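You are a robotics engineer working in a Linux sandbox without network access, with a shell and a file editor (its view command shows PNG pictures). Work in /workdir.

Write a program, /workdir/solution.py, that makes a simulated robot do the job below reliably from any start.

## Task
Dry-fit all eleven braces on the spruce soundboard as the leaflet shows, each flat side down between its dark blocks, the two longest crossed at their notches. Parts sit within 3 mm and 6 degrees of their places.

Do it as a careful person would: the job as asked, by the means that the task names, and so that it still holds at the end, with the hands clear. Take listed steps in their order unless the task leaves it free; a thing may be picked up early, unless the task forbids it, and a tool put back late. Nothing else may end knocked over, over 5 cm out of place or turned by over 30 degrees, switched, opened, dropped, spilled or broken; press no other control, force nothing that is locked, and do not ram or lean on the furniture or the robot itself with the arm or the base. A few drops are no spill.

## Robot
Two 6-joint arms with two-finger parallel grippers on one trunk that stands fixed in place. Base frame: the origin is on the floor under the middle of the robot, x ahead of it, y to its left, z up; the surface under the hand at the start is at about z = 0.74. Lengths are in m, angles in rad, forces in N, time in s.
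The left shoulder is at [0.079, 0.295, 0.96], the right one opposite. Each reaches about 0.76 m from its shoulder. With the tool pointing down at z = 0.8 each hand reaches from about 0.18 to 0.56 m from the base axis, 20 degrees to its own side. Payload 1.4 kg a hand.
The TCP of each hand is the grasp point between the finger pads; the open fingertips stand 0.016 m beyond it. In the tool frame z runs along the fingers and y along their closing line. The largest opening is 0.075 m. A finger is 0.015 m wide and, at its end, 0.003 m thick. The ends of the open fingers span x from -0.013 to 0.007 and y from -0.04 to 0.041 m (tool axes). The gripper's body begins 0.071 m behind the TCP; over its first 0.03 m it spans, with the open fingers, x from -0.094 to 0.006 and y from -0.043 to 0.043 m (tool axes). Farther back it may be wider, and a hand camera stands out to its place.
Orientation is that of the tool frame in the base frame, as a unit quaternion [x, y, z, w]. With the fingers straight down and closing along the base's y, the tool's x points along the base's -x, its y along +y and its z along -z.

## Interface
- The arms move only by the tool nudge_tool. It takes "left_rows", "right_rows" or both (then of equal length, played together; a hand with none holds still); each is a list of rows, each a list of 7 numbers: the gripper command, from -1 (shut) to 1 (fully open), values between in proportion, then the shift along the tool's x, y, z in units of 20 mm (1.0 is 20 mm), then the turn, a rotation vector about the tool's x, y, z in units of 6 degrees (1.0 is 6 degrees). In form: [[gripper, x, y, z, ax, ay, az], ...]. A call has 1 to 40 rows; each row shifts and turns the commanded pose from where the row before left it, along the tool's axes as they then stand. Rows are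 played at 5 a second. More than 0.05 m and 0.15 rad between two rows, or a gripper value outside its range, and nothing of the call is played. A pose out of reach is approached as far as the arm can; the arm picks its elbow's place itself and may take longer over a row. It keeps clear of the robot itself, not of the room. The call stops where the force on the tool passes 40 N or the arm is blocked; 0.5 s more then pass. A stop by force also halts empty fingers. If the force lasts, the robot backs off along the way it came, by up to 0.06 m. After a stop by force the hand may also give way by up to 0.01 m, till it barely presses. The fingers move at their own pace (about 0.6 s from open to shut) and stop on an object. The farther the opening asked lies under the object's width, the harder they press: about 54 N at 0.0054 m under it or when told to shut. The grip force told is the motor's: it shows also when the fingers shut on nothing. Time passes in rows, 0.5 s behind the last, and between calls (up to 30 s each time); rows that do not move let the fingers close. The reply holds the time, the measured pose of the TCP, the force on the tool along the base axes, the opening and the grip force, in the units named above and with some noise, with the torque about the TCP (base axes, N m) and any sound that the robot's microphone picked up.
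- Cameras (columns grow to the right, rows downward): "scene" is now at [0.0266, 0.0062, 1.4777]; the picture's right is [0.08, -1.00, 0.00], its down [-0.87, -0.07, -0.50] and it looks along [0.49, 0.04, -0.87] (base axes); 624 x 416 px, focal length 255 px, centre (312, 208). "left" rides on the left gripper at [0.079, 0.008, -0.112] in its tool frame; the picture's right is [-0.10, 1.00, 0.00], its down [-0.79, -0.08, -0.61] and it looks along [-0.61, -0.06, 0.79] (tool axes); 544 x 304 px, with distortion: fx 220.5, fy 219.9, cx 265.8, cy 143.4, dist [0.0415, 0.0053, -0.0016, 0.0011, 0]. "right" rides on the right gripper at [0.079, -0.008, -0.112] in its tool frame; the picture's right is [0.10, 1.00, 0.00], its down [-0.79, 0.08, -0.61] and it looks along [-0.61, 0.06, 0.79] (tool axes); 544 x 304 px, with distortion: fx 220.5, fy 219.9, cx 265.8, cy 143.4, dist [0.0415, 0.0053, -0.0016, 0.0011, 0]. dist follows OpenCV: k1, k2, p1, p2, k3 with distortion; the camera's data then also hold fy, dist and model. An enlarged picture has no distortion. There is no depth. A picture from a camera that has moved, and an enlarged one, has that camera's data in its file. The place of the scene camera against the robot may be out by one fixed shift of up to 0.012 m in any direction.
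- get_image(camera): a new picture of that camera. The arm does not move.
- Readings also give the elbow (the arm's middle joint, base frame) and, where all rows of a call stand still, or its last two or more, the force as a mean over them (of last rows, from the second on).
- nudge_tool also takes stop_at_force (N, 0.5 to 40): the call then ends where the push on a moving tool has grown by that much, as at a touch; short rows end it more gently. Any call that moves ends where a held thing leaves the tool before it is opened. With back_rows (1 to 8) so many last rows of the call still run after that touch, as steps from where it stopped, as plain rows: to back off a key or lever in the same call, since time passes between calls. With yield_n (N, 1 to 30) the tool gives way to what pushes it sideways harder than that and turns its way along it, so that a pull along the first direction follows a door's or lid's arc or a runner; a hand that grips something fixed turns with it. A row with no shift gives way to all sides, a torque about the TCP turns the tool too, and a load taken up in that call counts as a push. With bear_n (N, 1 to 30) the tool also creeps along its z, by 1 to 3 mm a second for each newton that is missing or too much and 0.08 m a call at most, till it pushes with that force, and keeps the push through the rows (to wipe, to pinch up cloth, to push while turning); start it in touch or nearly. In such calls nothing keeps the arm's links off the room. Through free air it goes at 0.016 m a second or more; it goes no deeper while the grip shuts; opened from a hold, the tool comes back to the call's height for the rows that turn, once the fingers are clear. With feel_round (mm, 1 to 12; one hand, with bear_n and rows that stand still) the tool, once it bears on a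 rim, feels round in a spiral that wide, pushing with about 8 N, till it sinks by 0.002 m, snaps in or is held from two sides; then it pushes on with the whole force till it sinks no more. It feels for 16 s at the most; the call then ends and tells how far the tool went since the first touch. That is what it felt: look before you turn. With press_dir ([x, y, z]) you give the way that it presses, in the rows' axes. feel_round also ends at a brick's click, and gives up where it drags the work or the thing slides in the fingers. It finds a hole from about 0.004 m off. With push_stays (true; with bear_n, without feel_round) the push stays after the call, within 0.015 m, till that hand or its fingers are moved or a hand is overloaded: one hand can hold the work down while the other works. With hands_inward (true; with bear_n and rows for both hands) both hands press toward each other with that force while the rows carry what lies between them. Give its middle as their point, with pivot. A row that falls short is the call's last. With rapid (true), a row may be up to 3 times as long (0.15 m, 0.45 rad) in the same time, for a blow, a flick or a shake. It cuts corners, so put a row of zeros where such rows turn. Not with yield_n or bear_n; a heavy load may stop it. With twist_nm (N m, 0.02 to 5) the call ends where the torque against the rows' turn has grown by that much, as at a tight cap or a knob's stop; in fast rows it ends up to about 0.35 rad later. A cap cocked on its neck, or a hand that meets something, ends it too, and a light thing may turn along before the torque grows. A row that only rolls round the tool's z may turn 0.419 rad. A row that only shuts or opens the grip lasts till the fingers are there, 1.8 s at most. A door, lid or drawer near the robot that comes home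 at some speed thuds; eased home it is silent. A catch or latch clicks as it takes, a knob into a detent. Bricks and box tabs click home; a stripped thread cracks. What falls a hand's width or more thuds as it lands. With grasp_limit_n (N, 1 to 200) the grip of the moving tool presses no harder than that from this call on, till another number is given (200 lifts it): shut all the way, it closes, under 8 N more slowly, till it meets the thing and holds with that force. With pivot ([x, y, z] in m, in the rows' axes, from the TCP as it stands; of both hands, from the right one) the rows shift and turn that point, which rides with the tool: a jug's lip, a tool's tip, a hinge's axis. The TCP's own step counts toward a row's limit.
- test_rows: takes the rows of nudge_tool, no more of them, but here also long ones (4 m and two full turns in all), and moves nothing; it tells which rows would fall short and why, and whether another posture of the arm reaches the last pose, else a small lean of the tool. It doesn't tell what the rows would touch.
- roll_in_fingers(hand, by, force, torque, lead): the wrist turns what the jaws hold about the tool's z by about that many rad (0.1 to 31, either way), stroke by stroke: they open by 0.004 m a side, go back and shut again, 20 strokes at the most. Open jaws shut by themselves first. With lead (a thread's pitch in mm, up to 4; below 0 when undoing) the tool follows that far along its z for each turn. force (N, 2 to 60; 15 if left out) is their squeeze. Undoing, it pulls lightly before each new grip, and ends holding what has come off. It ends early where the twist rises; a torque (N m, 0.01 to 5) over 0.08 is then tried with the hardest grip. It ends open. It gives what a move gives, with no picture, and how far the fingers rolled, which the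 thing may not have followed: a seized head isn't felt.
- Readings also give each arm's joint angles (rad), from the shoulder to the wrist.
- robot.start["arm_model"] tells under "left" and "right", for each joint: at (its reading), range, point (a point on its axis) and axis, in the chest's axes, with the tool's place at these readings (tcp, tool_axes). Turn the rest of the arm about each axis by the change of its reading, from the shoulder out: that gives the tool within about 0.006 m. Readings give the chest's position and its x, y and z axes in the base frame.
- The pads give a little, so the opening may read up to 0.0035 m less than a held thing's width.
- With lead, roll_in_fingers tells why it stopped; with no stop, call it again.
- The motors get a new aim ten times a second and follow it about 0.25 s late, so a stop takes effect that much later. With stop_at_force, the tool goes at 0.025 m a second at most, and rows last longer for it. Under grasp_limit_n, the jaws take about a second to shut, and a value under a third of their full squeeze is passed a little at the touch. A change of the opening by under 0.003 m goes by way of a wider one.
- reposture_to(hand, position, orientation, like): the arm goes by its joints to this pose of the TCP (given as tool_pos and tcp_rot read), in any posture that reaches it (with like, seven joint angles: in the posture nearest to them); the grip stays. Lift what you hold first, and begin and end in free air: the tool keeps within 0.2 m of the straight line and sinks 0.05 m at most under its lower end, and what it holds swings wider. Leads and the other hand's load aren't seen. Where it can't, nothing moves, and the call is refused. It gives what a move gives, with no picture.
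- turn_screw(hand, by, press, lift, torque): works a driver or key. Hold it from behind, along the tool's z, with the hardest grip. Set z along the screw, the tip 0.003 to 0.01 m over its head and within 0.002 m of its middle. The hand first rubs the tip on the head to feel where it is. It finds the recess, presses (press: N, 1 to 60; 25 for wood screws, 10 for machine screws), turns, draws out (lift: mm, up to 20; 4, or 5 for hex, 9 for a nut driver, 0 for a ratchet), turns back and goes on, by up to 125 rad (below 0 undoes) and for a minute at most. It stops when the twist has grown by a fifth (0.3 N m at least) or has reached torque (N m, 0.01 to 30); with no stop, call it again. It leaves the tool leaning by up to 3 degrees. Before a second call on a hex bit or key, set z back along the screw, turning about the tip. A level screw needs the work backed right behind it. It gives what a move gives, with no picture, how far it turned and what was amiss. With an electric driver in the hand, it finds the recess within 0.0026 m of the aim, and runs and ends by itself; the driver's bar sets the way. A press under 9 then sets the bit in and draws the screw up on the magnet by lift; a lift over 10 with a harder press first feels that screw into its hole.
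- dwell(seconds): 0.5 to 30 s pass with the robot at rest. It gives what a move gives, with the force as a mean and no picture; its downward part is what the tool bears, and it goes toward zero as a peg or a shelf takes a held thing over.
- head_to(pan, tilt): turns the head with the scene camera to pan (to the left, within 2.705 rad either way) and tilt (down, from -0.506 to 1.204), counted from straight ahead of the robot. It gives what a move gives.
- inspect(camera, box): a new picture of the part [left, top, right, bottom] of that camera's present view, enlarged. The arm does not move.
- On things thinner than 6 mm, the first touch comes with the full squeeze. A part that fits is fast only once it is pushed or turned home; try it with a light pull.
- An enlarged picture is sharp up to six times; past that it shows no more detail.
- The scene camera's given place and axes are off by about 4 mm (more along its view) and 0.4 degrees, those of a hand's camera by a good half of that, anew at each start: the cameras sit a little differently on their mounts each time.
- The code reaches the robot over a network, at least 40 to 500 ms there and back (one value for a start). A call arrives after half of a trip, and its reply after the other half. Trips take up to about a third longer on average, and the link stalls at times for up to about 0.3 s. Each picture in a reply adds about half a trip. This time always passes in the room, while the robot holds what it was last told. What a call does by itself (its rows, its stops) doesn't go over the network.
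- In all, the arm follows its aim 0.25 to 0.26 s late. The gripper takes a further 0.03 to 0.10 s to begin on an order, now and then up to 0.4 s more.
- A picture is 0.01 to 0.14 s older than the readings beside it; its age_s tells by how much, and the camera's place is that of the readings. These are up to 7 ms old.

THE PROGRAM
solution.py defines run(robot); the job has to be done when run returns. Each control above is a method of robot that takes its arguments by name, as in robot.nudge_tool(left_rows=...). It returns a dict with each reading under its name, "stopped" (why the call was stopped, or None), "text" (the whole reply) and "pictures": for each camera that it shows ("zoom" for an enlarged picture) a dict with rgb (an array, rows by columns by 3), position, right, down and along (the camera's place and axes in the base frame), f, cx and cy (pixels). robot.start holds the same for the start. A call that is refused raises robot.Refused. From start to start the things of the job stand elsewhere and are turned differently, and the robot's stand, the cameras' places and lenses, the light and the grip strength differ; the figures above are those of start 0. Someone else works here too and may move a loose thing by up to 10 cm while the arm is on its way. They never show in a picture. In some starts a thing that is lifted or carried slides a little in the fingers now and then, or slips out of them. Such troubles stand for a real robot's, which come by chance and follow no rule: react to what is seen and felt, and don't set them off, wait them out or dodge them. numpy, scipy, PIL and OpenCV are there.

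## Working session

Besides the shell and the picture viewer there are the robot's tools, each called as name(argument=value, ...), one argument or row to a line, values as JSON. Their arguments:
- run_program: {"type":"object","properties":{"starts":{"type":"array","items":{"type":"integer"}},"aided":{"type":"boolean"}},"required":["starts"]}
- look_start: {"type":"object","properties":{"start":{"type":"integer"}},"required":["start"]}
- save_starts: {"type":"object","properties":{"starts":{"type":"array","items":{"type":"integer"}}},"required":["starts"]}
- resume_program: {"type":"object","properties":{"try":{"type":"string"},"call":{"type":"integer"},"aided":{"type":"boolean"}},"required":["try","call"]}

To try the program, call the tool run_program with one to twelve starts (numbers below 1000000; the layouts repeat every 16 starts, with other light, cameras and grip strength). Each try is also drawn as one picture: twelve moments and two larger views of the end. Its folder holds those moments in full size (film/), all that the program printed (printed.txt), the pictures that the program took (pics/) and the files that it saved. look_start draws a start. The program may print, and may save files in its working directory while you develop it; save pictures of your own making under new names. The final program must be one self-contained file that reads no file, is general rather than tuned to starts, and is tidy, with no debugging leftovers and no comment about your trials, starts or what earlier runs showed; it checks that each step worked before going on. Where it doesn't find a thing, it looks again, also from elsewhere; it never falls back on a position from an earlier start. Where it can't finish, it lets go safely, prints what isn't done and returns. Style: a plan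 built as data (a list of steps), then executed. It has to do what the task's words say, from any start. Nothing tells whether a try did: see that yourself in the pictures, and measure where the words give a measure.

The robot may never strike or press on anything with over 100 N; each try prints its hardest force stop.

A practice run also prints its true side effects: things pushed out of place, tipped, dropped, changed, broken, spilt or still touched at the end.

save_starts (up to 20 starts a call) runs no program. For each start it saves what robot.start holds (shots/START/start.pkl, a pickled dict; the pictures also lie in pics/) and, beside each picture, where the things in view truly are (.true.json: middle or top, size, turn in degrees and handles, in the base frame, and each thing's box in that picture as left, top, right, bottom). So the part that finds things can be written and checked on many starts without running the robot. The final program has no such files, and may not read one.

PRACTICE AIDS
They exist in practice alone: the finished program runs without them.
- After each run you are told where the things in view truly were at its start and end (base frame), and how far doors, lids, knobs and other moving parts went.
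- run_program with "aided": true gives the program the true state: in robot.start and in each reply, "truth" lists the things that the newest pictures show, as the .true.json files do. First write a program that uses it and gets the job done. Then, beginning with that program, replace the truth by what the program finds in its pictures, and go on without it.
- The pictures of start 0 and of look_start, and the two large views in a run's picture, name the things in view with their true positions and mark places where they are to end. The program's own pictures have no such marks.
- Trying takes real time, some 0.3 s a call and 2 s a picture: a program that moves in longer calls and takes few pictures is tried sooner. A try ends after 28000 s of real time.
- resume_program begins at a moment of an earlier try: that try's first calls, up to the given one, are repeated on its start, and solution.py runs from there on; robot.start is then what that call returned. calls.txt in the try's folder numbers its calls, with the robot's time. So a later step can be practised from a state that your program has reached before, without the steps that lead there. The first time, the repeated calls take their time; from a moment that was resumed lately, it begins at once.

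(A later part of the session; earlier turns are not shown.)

run_program(
  starts=[301,302,303,304,305,307,309,311,312,313,314,315],
)

```text
start 301: the program ran to its end; ended at 2159 s after 928 calls; force stops 0; side effects: none; picture: runs/040_start301/film.png
truly, at the start (base frame, m): long cross brace middle [0.438, 0.302, 0.758], turned 3.0 degrees; thick shoulder bar middle [0.487, 0.352, 0.758], turned 3.0 degrees; short finger brace middle [0.331, 0.359, 0.756], turned 176.0 degrees; short tone bar middle [0.583, 0.429, 0.756], turned -7.0 degrees; long finger brace middle [0.423, 0.397, 0.756], turned 3.0 degrees; long finger brace middle [0.321, 0.392, 0.756], turned 3.0 degrees; short cross brace middle [0.449, -0.281, 0.758], turned 0.0 degrees; long tone bar middle [0.572, -0.39, 0.757], turned 137.0 degrees; short finger brace middle [0.344, -0.329, 0.756], turned 0.0 degrees; medium tone bar middle [0.467, -0.483, 0.747], turned 0.0 degrees; flat neck graft middle [0.3, -0.45, 0.75], turned -80.0 degrees; spruce soundboard middle [0.455, 0.0, 0.752], turned -90.0 degrees; black brace board middle [0.449, -0.329, 0.747], turned -90.0 degrees; grey brace board middle [0.435, 0.35, 0.747], turned -87.0 degrees
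truly, at the end (base frame, m): long cross brace middle [0.43, -0.018, 0.768], turned -135.0 degrees; thick shoulder bar middle [0.455, 0.148, 0.768], turned 0.0 degrees; short finger brace middle [0.351, -0.056, 0.766], turned 135.0 degrees; short tone bar middle [0.474, -0.186, 0.766], turned -172.0 degrees; long finger brace middle [0.38, -0.016, 0.766], turned -45.0 degrees; long finger brace middle [0.529, -0.016, 0.766], turned 45.0 degrees; short cross brace middle [0.474, -0.012, 0.768], turned -45.0 degrees; long tone bar middle [0.447, -0.113, 0.767], turned -172.0 degrees; short finger brace middle [0.559, -0.056, 0.766], turned 45.0 degrees; medium tone bar middle [0.476, -0.15, 0.767], turned 8.0 degrees; flat neck graft middle [0.454, 0.188, 0.764], turned 180.0 degrees; grey brace board middle [0.435, 0.35, 0.747], turned -87.0 degrees; black brace board middle [0.449, -0.329, 0.747], turned -90.0 degrees
All eleven braces sit between their blocks.

start 302: the program ran to its end; ended at 1591 s after 812 calls; force stops 0; side effects: none; picture: runs/040_start302/film.png
truly, at the start (base frame, m): long cross brace middle [0.452, 0.38, 0.758], turned -1.0 degrees; thick shoulder bar middle [0.505, 0.427, 0.758], turned -1.0 degrees; short finger brace middle [0.338, 0.43, 0.756], turned -1.0 degrees; short tone bar middle [0.521, 0.587, 0.746], turned 19.0 degrees; long finger brace middle [0.444, 0.476, 0.756], turned -1.0 degrees; long finger brace middle [0.342, 0.478, 0.756], turned -1.0 degrees; short cross brace middle [0.447, -0.181, 0.758], turned -1.0 degrees; long tone bar middle [0.508, -0.23, 0.757], turned -1.0 degrees; short finger brace middle [0.329, -0.241, 0.756], turned -153.0 degrees; medium tone bar middle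 [0.52, -0.363, 0.747], turned -38.0 degrees; flat neck graft middle [0.344, -0.356, 0.744], turned 27.0 degrees; spruce soundboard middle [0.455, 0.1, 0.752], turned -90.0 degrees; grey brace board middle [0.453, 0.428, 0.747], turned -91.0 degrees; black brace board middle [0.446, -0.229, 0.747], turned -91.0 degrees
truly, at the end (base frame, m): long cross brace middle [0.43, 0.082, 0.768], turned -135.0 degrees; thick shoulder bar middle [0.455, 0.248, 0.768], turned 0.0 degrees; short finger brace middle [0.559, 0.044, 0.766], turned -135.0 degrees; short tone bar middle [0.473, -0.086, 0.766], turned 8.0 degrees; long finger brace middle [0.38, 0.083, 0.766], turned -45.0 degrees; long finger brace middle [0.529, 0.084, 0.766], turned -135.0 degrees; short cross brace middle [0.474, 0.088, 0.768], turned -45.0 degrees; long tone bar middle [0.447, -0.013, 0.767], turned 8.0 degrees; short finger brace middle [0.351, 0.043, 0.766], turned -45.0 degrees; medium tone bar middle [0.475, -0.05, 0.767], turned 8.0 degrees; flat neck graft middle [0.455, 0.288, 0.764], turned 180.0 degrees; grey brace board middle [0.453, 0.428, 0.747], turned -91.0 degrees
All eleven braces sit between their blocks.

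start 303: the program ran to its end; ended at 1491 s after 813 calls; force stops 0; side effects: none; picture: runs/040_start303/film.png
truly, at the start (base frame, m): long cross brace middle [0.401, 0.283, 0.758], turned -6.0 degrees; thick shoulder bar middle [0.458, 0.326, 0.758], turned -6.0 degrees; short finger brace middle [0.292, 0.343, 0.756], turned -6.0 degrees; short tone bar middle [0.49, 0.423, 0.753], turned 102.0 degrees; long finger brace middle [0.401, 0.38, 0.756], turned -6.0 degrees; long finger brace middle [0.315, 0.4, 0.756], turned -155.0 degrees; short cross brace middle [0.396, -0.281, 0.758], turned 4.0 degrees; long tone bar middle [0.546, -0.339, 0.757], turned -174.0 degrees; short finger brace middle [0.373, -0.335, 0.756], turned 111.0 degrees; medium tone bar middle [0.486, -0.428, 0.754], turned -118.0 degrees; flat neck graft middle [0.343, -0.453, 0.744], turned -3.0 degrees; spruce soundboard middle [0.405, 0.0, 0.752], turned -90.0 degrees; black brace board middle [0.399, -0.329, 0.747], turned -86.0 degrees; grey brace board middle [0.406, 0.331, 0.747], turned -96.0 degrees
truly, at the end (base frame, m): long cross brace middle [0.38, -0.018, 0.768], turned -135.0 degrees; thick shoulder bar middle [0.404, 0.148, 0.768], turned 0.0 degrees; short finger brace middle [0.302, -0.057, 0.766], turned -45.0 degrees; short tone bar middle [0.424, -0.186, 0.766], turned 8.0 degrees; long finger brace middle [0.479, -0.017, 0.766], turned -135.0 degrees; long finger brace middle [0.33, -0.016, 0.766], turned 135.0 degrees; short cross brace middle [0.424, -0.012, 0.768], turned -45.0 degrees; long tone bar middle [0.396, -0.113, 0.767], turned -172.0 degrees; short finger brace middle [0.509, -0.056, 0.766], turned -135.0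 degrees; medium tone bar middle [0.426, -0.15, 0.767], turned 8.0 degrees; flat neck graft middle [0.405, 0.188, 0.764], turned 180.0 degrees; grey brace board middle [0.406, 0.331, 0.747], turned -96.0 degrees; black brace board middle [0.399, -0.329, 0.747], turned -87.0 degrees
setback: the medium tone bar lies otherwise than it seemed
All eleven braces sit between their blocks.

start 304: the program ran to its end; ended at 1595 s after 808 calls; force stops 0; side effects: none; picture: runs/040_start304/film.png
truly, at the start (base frame, m): long cross brace middle [0.404, 0.364, 0.758], turned -5.0 degrees; thick shoulder bar middle [0.46, 0.407, 0.758], turned -5.0 degrees; short finger brace middle [0.294, 0.422, 0.756], turned -5.0 degrees; short tone bar middle [0.357, 0.528, 0.752], turned 84.0 degrees; long finger brace middle [0.403, 0.461, 0.756], turned -5.0 degrees; long finger brace middle [0.301, 0.47, 0.756], turned -5.0 degrees; short cross brace middle [0.387, -0.232, 0.758], turned -163.0 degrees; long tone bar middle [0.425, -0.423, 0.747], turned 152.0 degrees; short finger brace middle [0.295, -0.287, 0.756], turned 0.0 degrees; medium tone bar middle [0.59, -0.282, 0.753], turned 120.0 degrees; flat neck graft middle [0.312, -0.335, 0.754], turned 0.0 degrees; spruce soundboard middle [0.405, 0.05, 0.752], turned -90.0 degrees; grey brace board middle [0.408, 0.412, 0.747], turned -95.0 degrees; black brace board middle [0.4, -0.287, 0.747], turned -90.0 degrees; bracing leaflet middle [0.697, 0.024, 0.873], turned -91.0 degrees
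truly, at the end (base frame, m): long cross brace middle [0.379, 0.032, 0.768], turned -135.0 degrees; thick shoulder bar middle [0.405, 0.198, 0.768], turned 0.0 degrees; short finger brace middle [0.301, -0.005, 0.766], turned -45.0 degrees; short tone bar middle [0.424, -0.136, 0.766], turned 8.0 degrees; long finger brace middle [0.331, 0.033, 0.766], turned -45.0 degrees; long finger brace middle [0.48, 0.034, 0.766], turned -135.0 degrees; short cross brace middle [0.424, 0.038, 0.768], turned -45.0 degrees; long tone bar middle [0.397, -0.063, 0.767], turned -172.0 degrees; short finger brace middle [0.51, -0.006, 0.766], turned 45.0 degrees; medium tone bar middle [0.424, -0.1, 0.767], turned -172.0 degrees; flat neck graft middle [0.406, 0.238, 0.764], turned 180.0 degrees; grey brace board middle [0.408, 0.412, 0.747], turned -95.0 degrees; black brace board middle [0.4, -0.287, 0.747], turned -90.0 degrees; blue patch lead middle [0.538, -0.7, 0.743]
All eleven braces sit between their blocks.

start 305: the program ran to its end; ended at 1571 s after 803 calls; force stops 0; side effects: none; picture: runs/040_start305/film.png
truly, at the start (base frame, m): long cross brace middle [0.456, 0.33, 0.758], turned 4.0 degrees; thick shoulder bar middle [0.504, 0.382, 0.758], turned 4.0 degrees; short finger brace middle [0.338, 0.37, 0.756], turned 4.0 degrees; short tone bar middle [0.479, 0.482, 0.752], turned 151.0 degrees; long finger brace middle [0.439, 0.425, 0.756], turned 4.0 degrees; long finger brace middle [0.333, 0.437, 0.756], turned 72.0 degrees; short cross brace middle [0.439, -0.218, 0.758], turned 0.0 degrees; long tone bar middle [0.435, -0.429, 0.747], turned -29.0 degrees; short finger brace middle [0.394, -0.274, 0.756], turned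 76.0 degrees; medium tone bar middle [0.495, -0.317, 0.757], turned -24.0 degrees; flat neck graft middle [0.317, -0.351, 0.753], turned 84.0 degrees; black brace board middle [0.439, -0.266, 0.747], turned -90.0 degrees; spruce soundboard middle [0.455, 0.05, 0.752], turned -90.0 degrees; grey brace board middle [0.452, 0.378, 0.747], turned -86.0 degrees
truly, at the end (base frame, m): long cross brace middle [0.43, 0.032, 0.768], turned -135.0 degrees; thick shoulder bar middle [0.455, 0.198, 0.768], turned 0.0 degrees; short finger brace middle [0.351, -0.006, 0.766], turned -45.0 degrees; short tone bar middle [0.473, -0.136, 0.766], turned -172.0 degrees; long finger brace middle [0.38, 0.034, 0.766], turned -45.0 degrees; long finger brace middle [0.529, 0.033, 0.766], turned -135.0 degrees; short cross brace middle [0.474, 0.039, 0.768], turned -45.0 degrees; long tone bar middle [0.447, -0.063, 0.767], turned 8.0 degrees; short finger brace middle [0.559, -0.006, 0.766], turned 45.0 degrees; medium tone bar middle [0.475, -0.1, 0.767], turned 8.0 degrees; flat neck graft middle [0.456, 0.238, 0.764], turned -180.0 degrees; grey brace board middle [0.452, 0.378, 0.747], turned -86.0 degrees; black brace board middle [0.439, -0.266, 0.747], turned -90.0 degrees
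setback: the short tone bar lies otherwise than it seemed
All eleven braces sit between their blocks.

start 307: the program ran to its end; ended at 1716 s after 938 calls; force stops 0; side effects: none; picture: runs/040_start307/film.png
truly, at the start (base frame, m): long cross brace middle [0.546, 0.32, 0.758], turned 1.0 degrees; thick shoulder bar middle [0.664, 0.508, 0.748], turned -168.0 degrees; short finger brace middle [0.453, 0.358, 0.756], turned -118.0 degrees; short tone bar middle [0.406, 0.569, 0.746], turned -135.0 degrees; long finger brace middle [0.534, 0.416, 0.756], turned 1.0 degrees; long finger brace middle [0.432, 0.414, 0.756], turned 1.0 degrees; short cross brace middle [0.55, -0.239, 0.758], turned 0.0 degrees; long tone bar middle [0.55, -0.192, 0.747], turned 0.0 degrees; short finger brace middle [0.445, -0.287, 0.756], turned 0.0 degrees; medium tone bar middle [0.601, -0.432, 0.747], turned 42.0 degrees; flat neck graft middle [0.45, -0.428, 0.744], turned 80.0 degrees; grey brace board middle [0.545, 0.368, 0.747], turned -89.0 degrees; black brace board middle [0.55, -0.287, 0.747], turned -90.0 degrees
truly, at the end (base frame, m): long cross brace middle [0.529, 0.032, 0.768], turned -135.0 degrees; thick shoulder bar middle [0.554, 0.198, 0.768], turned -180.0 degrees; short finger brace middle [0.451, -0.007, 0.766], turned 135.0 degrees; short tone bar middle [0.573, -0.136, 0.766], turned 8.0 degrees; long finger brace middle [0.481, 0.033, 0.766], turned -45.0 degrees; long finger brace middle [0.629, 0.033, 0.766], turned -135.0 degrees; short cross brace middle [0.574, 0.038, 0.768], turned -45.0 degrees; long tone bar middle [0.547, -0.063, 0.767], turned 8.0 degrees; short finger brace middle [0.66, -0.006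, 0.766], turned 45.0 degrees; medium tone bar middle [0.574, -0.1, 0.767], turned 8.0 degrees; flat neck graft middle [0.555, 0.238, 0.764], turned 180.0 degrees
All eleven braces sit between their blocks.

start 309: the program ran to its end; ended at 2810 s after 1298 calls; force stops 0; side effects: none; picture: runs/040_start309/film.png
truly, at the start (base frame, m): long cross brace middle [0.5, 0.389, 0.758], turned 0.0 degrees; thick shoulder bar middle [0.39, 0.534, 0.748], turned -9.0 degrees; short finger brace middle [0.373, 0.437, 0.756], turned -178.0 degrees; short tone bar middle [0.765, 0.442, 0.746], turned -77.0 degrees; long finger brace middle [0.478, 0.472, 0.756], turned 22.0 degrees; long finger brace middle [0.388, 0.485, 0.756], turned 0.0 degrees; short cross brace middle [0.505, -0.198, 0.758], turned 2.0 degrees; long tone bar middle [0.695, -0.244, 0.755], turned -20.0 degrees; short finger brace middle [0.394, -0.228, 0.756], turned 175.0 degrees; medium tone bar middle [0.434, -0.366, 0.753], turned -66.0 degrees; flat neck graft middle [0.573, -0.334, 0.75], turned 171.0 degrees; grey brace board middle [0.5, 0.437, 0.747], turned -90.0 degrees; black brace board middle [0.507, -0.246, 0.747], turned -88.0 degrees
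truly, at the end (base frame, m): long cross brace middle [0.479, 0.082, 0.768], turned -135.0 degrees; thick shoulder bar middle [0.504, 0.248, 0.768], turned 0.0 degrees; short finger brace middle [0.401, 0.044, 0.766], turned 135.0 degrees; short tone bar middle [0.523, -0.086, 0.766], turned -172.0 degrees; long finger brace middle [0.43, 0.084, 0.766], turned -45.0 degrees; long finger brace middle [0.58, 0.084, 0.766], turned 45.0 degrees; short cross brace middle [0.524, 0.089, 0.768], turned -45.0 degrees; long tone bar middle [0.496, -0.013, 0.767], turned 8.0 degrees; short finger brace middle [0.608, 0.044, 0.766], turned -135.0 degrees; medium tone bar middle [0.525, -0.05, 0.767], turned 8.0 degrees; flat neck graft middle [0.506, 0.288, 0.764], turned 0.0 degrees; grey brace board middle [0.489, 0.437, 0.747], turned -89.0 degrees
setback: the fingers did not get hold of the flat neck graft
setback: the short tone bar did not shift
setback: the short tone bar did not shift
setback: the short tone bar did not shift
setback: the short tone bar did not shift
setback: the short tone bar lies otherwise than it seemed
All eleven braces sit between their blocks.

start 311: the program ran to its end; ended at 1985 s after 1007 calls; force stops 0; side effects: none; picture: runs/040_start311/film.png
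truly, at the start (base frame, m): long cross brace middle [0.5, 0.342, 0.758], turned 10.0 degrees; thick shoulder bar middle [0.543, 0.398, 0.758], turned 10.0 degrees; short finger brace middle [0.379, 0.37, 0.756], turned 10.0 degrees; short tone bar middle [0.647, 0.491, 0.746], turned -57.0 degrees; long finger brace middle [0.488, 0.415, 0.753], turned 22.0 degrees; long finger brace middle [0.373, 0.418, 0.756], turned 10.0 degrees; short cross brace middle [0.483, -0.225, 0.758], turned -3.0 degrees; long tone bar middle [0.542, -0.277, 0.757], turned -3.0 degrees; short finger brace middle [0.375, -0.268, 0.756], turned -3.0 degrees; medium tone bar middle [0.391, -0.419, 0.747], turned 137.0 degrees; flat neck graft middle [0.556, -0.445, 0.744], turned 63.0 degrees; spruce soundboard middle [0.505, 0.05, 0.752], turned -90.0 degrees; black brace board middle [0.48, -0.273, 0.747], turned -93.0 degrees; grey brace board middle [0.492, 0.389, 0.747], turned -80.0 degrees
truly, at the end (base frame, m): long cross brace middle [0.48, 0.032, 0.768], turned -135.0 degrees; thick shoulder bar middle [0.504, 0.198, 0.768], turned 0.0 degrees; short finger brace middle [0.401, -0.007, 0.766], turned -45.0 degrees; short tone bar middle [0.524, -0.136, 0.766], turned 8.0 degrees; long finger brace middle [0.43, 0.034, 0.766], turned 135.0 degrees; long finger brace middle [0.579, 0.033, 0.766], turned -135.0 degrees; short cross brace middle [0.524, 0.038, 0.768], turned -45.0 degrees; long tone bar middle [0.497, -0.063, 0.767], turned 8.0 degrees; short finger brace middle [0.61, -0.005, 0.766], turned 45.0 degrees; medium tone bar middle [0.524, -0.1, 0.767], turned -172.0 degrees; flat neck graft middle [0.506, 0.238, 0.764], turned 180.0 degrees; grey brace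 board middle [0.492, 0.39, 0.747], turned -80.0 degrees
setback: the long finger brace needs a new grip
All eleven braces sit between their blocks.

start 312: the program ran to its end; ended at 1848 s after 1000 calls; force stops 0; side effects: none; picture: runs/040_start312/film.png
truly, at the start (base frame, m): long cross brace middle [0.5, 0.289, 0.758], turned 0.0 degrees; thick shoulder bar middle [0.491, 0.449, 0.748], turned 161.0 degrees; short finger brace middle [0.4, 0.322, 0.756], turned -34.0 degrees; short tone bar middle [0.609, 0.337, 0.756], turned -148.0 degrees; long finger brace middle [0.49, 0.385, 0.756], turned 0.0 degrees; long finger brace middle [0.409, 0.369, 0.756], turned 178.0 degrees; short cross brace middle [0.506, -0.288, 0.758], turned -2.0 degrees; long tone bar middle [0.411, -0.25, 0.743], turned 178.0 degrees; short finger brace middle [0.35, -0.339, 0.756], turned 160.0 degrees; medium tone bar middle [0.612, -0.374, 0.757], turned -157.0 degrees; flat neck graft middle [0.405, -0.439, 0.751], turned 80.0 degrees; grey brace board middle [0.5, 0.337, 0.747], turned -90.0 degrees; black brace board middle [0.505, -0.336, 0.747], turned -92.0 degrees
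truly, at the end (base frame, m): long cross brace middle [0.479, -0.018, 0.768], turned -135.0 degrees; thick shoulder bar middle [0.506, 0.148, 0.768], turned 180.0 degrees; short finger brace middle [0.401, -0.056, 0.766], turned 135.0 degrees; short tone bar middle [0.524, -0.186, 0.766], turned 8.0 degrees; long finger brace middle [0.579, -0.017, 0.766], turned -135.0 degrees; long finger brace middle [0.43, -0.017, 0.766], turned 135.0 degrees; short cross brace middle [0.524, -0.011, 0.768], turned -45.0 degrees; long tone bar middle [0.496, -0.113, 0.767], turned 8.0 degrees; short finger brace middle [0.608, -0.057, 0.766], turned -135.0 degrees; medium tone bar middle [0.524, -0.15, 0.767], turned -172.0 degrees; flat neck graft middle [0.506, 0.188, 0.764], turned 180.0 degrees; black brace board middle [0.505, -0.336, 0.747], turned -92.0 degrees; grey brace board middle [0.5, 0.337, 0.747], turned -90.0 degrees
setback: the short finger brace needs a new grip
All eleven braces sit between their blocks.

start 313: the program ran to its end; ended at 1633 s after 809 calls; force stops 0; side effects: none; picture: runs/040_start313/film.png
truly, at the start (base frame, m): long cross brace middle [0.4, 0.239, 0.758], turned 0.0 degrees; thick shoulder bar middle [0.499, 0.382, 0.757], turned -94.0 degrees; short finger brace middle [0.285, 0.287, 0.756], turned 0.0 degrees; short tone bar middle [0.353, 0.444, 0.746], turned -144.0 degrees; long finger brace middle [0.39, 0.335, 0.756], turned 0.0 degrees; long finger brace middle [0.288, 0.335, 0.756], turned 0.0 degrees; short cross brace middle [0.417, -0.319, 0.758], turned 1.0 degrees; long tone bar middle [0.57, -0.432, 0.757], turned 159.0 degrees; short finger brace middle [0.312, -0.368, 0.756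], turned 1.0 degrees; medium tone bar middle [0.496, -0.532, 0.747], turned -158.0 degrees; flat neck graft middle [0.272, -0.454, 0.753], turned 48.0 degrees; spruce soundboard middle [0.405, -0.05, 0.752], turned -90.0 degrees; grey brace board middle [0.4, 0.287, 0.747], turned -90.0 degrees; black brace board middle [0.417, -0.367, 0.747], turned -89.0 degrees
truly, at the end (base frame, m): long cross brace middle [0.38, -0.068, 0.768], turned -135.0 degrees; thick shoulder bar middle [0.405, 0.098, 0.768], turned 180.0 degrees; short finger brace middle [0.302, -0.107, 0.766], turned -45.0 degrees; short tone bar middle [0.425, -0.236, 0.766], turned 8.0 degrees; long finger brace middle [0.331, -0.067, 0.766], turned -45.0 degrees; long finger brace middle [0.48, -0.066, 0.766], turned -135.0 degrees; short cross brace middle [0.424, -0.062, 0.768], turned -45.0 degrees; long tone bar middle [0.396, -0.163, 0.767], turned -172.0 degrees; short finger brace middle [0.508, -0.107, 0.766], turned 45.0 degrees; medium tone bar middle [0.425, -0.2, 0.767], turned -172.0 degrees; flat neck graft middle [0.405, 0.138, 0.764], turned 180.0 degrees; black brace board middle [0.417, -0.367, 0.747], turned -89.0 degrees; grey brace board middle [0.4, 0.287, 0.747], turned -90.0 degrees
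All eleven braces sit between their blocks.

start 314: the program ran to its end; ended at 2082 s after 920 calls; force stops 0; side effects: none; picture: runs/040_start314/film.png
truly, at the start (base frame, m): long cross brace middle [0.453, 0.356, 0.758], turned 11.0 degrees; thick shoulder bar middle [0.495, 0.413, 0.758], turned 11.0 degrees; short finger brace middle [0.331, 0.382, 0.756], turned 11.0 degrees; short tone bar middle [0.538, 0.542, 0.752], turned -58.0 degrees; long finger brace middle [0.426, 0.449, 0.756], turned 11.0 degrees; long finger brace middle [0.325, 0.429, 0.756], turned 11.0 degrees; short cross brace middle [0.45, -0.239, 0.758], turned 0.0 degrees; long tone bar middle [0.466, -0.195, 0.747], turned -180.0 degrees; short finger brace middle [0.319, -0.296, 0.756], turned 154.0 degrees; medium tone bar middle [0.351, -0.411, 0.747], turned -42.0 degrees; flat neck graft middle [0.53, -0.408, 0.744], turned -164.0 degrees; black brace board middle [0.45, -0.287, 0.747], turned -90.0 degrees; spruce soundboard middle [0.455, 0.05, 0.752], turned -90.0 degrees; grey brace board middle [0.444, 0.403, 0.747], turned -79.0 degrees
truly, at the end (base frame, m): long cross brace middle [0.429, 0.032, 0.768], turned -135.0 degrees; thick shoulder bar middle [0.455, 0.198, 0.768], turned 0.0 degrees; short finger brace middle [0.558, -0.007, 0.766], turned -135.0 degrees; short tone bar middle [0.474, -0.136, 0.766], turned 8.0 degrees; long finger brace middle [0.529, 0.033, 0.766], turned -135.0 degrees; long finger brace middle [0.381, 0.033, 0.766], turned -45.0 degrees; short cross brace middle [0.474, 0.039, 0.768], turned -45.0 degrees; long tone bar middle [0.447, -0.063, 0.767], turned -172.0 degrees; short finger brace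 middle [0.351, -0.007, 0.766], turned 135.0 degrees; medium tone bar middle [0.475, -0.1, 0.767], turned 8.0 degrees; flat neck graft middle [0.456, 0.238, 0.764], turned 0.0 degrees; grey brace board middle [0.444, 0.403, 0.747], turned -79.0 degrees; black brace board middle [0.45, -0.287, 0.747], turned -90.0 degrees
setback: the short cross brace needs a new grip
setback: stopped in row 18 (left hand): the held thing left the tool; the commanded pose is now the measured one
All eleven braces sit between their blocks.

start 315: the program ran to its end; ended at 1745 s after 936 calls; force stops 0; side effects: none; picture: runs/040_start315/film.png
truly, at the start (base frame, m): long cross brace middle [0.495, 0.175, 0.758], turned -1.0 degrees; thick shoulder bar middle [0.478, 0.378, 0.748], turned -168.0 degrees; short finger brace middle [0.381, 0.225, 0.756], turned -1.0 degrees; short tone bar middle [0.432, 0.319, 0.746], turned -10.0 degrees; long finger brace middle [0.487, 0.271, 0.756], turned -1.0 degrees; long finger brace middle [0.385, 0.273, 0.756], turned -1.0 degrees; short cross brace middle [0.485, -0.38, 0.758], turned -169.0 degrees; long tone bar middle [0.685, -0.441, 0.747], turned -89.0 degrees; short finger brace middle [0.372, -0.437, 0.756], turned -6.0 degrees; medium tone bar middle [0.547, -0.546, 0.753], turned 48.0 degrees; flat neck graft middle [0.429, -0.635, 0.744], turned -73.0 degrees; grey brace board middle [0.496, 0.223, 0.747], turned -91.0 degrees; black brace board middle [0.5, -0.437, 0.747], turned -90.0 degrees
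truly, at the end (base frame, m): long cross brace middle [0.48, -0.118, 0.768], turned -135.0 degrees; thick shoulder bar middle [0.504, 0.048, 0.768], turned 180.0 degrees; short finger brace middle [0.401, -0.156, 0.766], turned -45.0 degrees; short tone bar middle [0.525, -0.286, 0.766], turned -172.0 degrees; long finger brace middle [0.579, -0.117, 0.766], turned -135.0 degrees; long finger brace middle [0.43, -0.116, 0.766], turned -45.0 degrees; short cross brace middle [0.524, -0.111, 0.768], turned -45.0 degrees; long tone bar middle [0.497, -0.213, 0.767], turned 8.0 degrees; short finger brace middle [0.609, -0.157, 0.766], turned 45.0 degrees; medium tone bar middle [0.526, -0.25, 0.767], turned -172.0 degrees; flat neck graft middle [0.506, 0.088, 0.764], turned 0.0 degrees; black brace board middle [0.5, -0.437, 0.747], turned -90.0 degrees
setback: the chosen grip on the medium tone bar does not fit
setback: the medium tone bar does not sit between its blocks
setback: the medium tone bar lies otherwise than it seemed
All eleven braces sit between their blocks.
```

```bash
cd /workdir && cmp solution.py runs/040_start301/solution.py && echo same; wc -l solution.py; python3 -m py_compile solution.py && echo ok; grep -nE "open\(|pickle|truth|imwrite|\.save\(|np\.load|os\.|start ?[0-9]|run ?0[0-9]" solution.py | head -20; sed -n 1,40p solution.py; ls runs | tail -15
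```

```text
same
2415 solution.py
ok
"""Dry-fits the eleven braces of a guitar kit on its soundboard.

The soundboard's dark blocks are the yardstick: by them the program finds the board, learns the errors of its cameras
and arms, and tells where a hand is. Braces are found by fitting their shapes to the edges in the pictures.
The job is a list of steps (see run). For each brace the Planner draws up a further list, such as pick up, hand over,
insert; the Workshop executes it, checks each step, and after a setback goes on from a fresh look at the table.
"""
import collections
import copy
import functools
import itertools
import math

import cv2
import numpy as np
from scipy.spatial import cKDTree
from scipy.spatial.transform import Rotation

# ---------------------------------------------------------------- poses

EX, EY, EZ = np.eye(3)
MM, DEG = 0.001, math.pi / 180
HANDS = ("left", "right")
SIDE = {"left": 1.0, "right": -1.0}
OTHER = {"left": "right", "right": "left"}


def rot(vector):
    """Rotation matrix of a rotation vector."""
    return cv2.Rodrigues(np.asarray(vector, float))[0]


def rotvec(matrix):
    return Rotation.from_matrix(matrix).as_rotvec()


def pose(rotation=None, position=(0, 0, 0)):
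    T = np.eye(4)
    if rotation is not None:
        T[:3, :3] = rotation
038_start266
038_start282
039_start250
040_start301
040_start302
040_start303
040_start304
040_start305
040_start307
040_start309
040_start311
040_start312
040_start313
040_start314
040_start315
```

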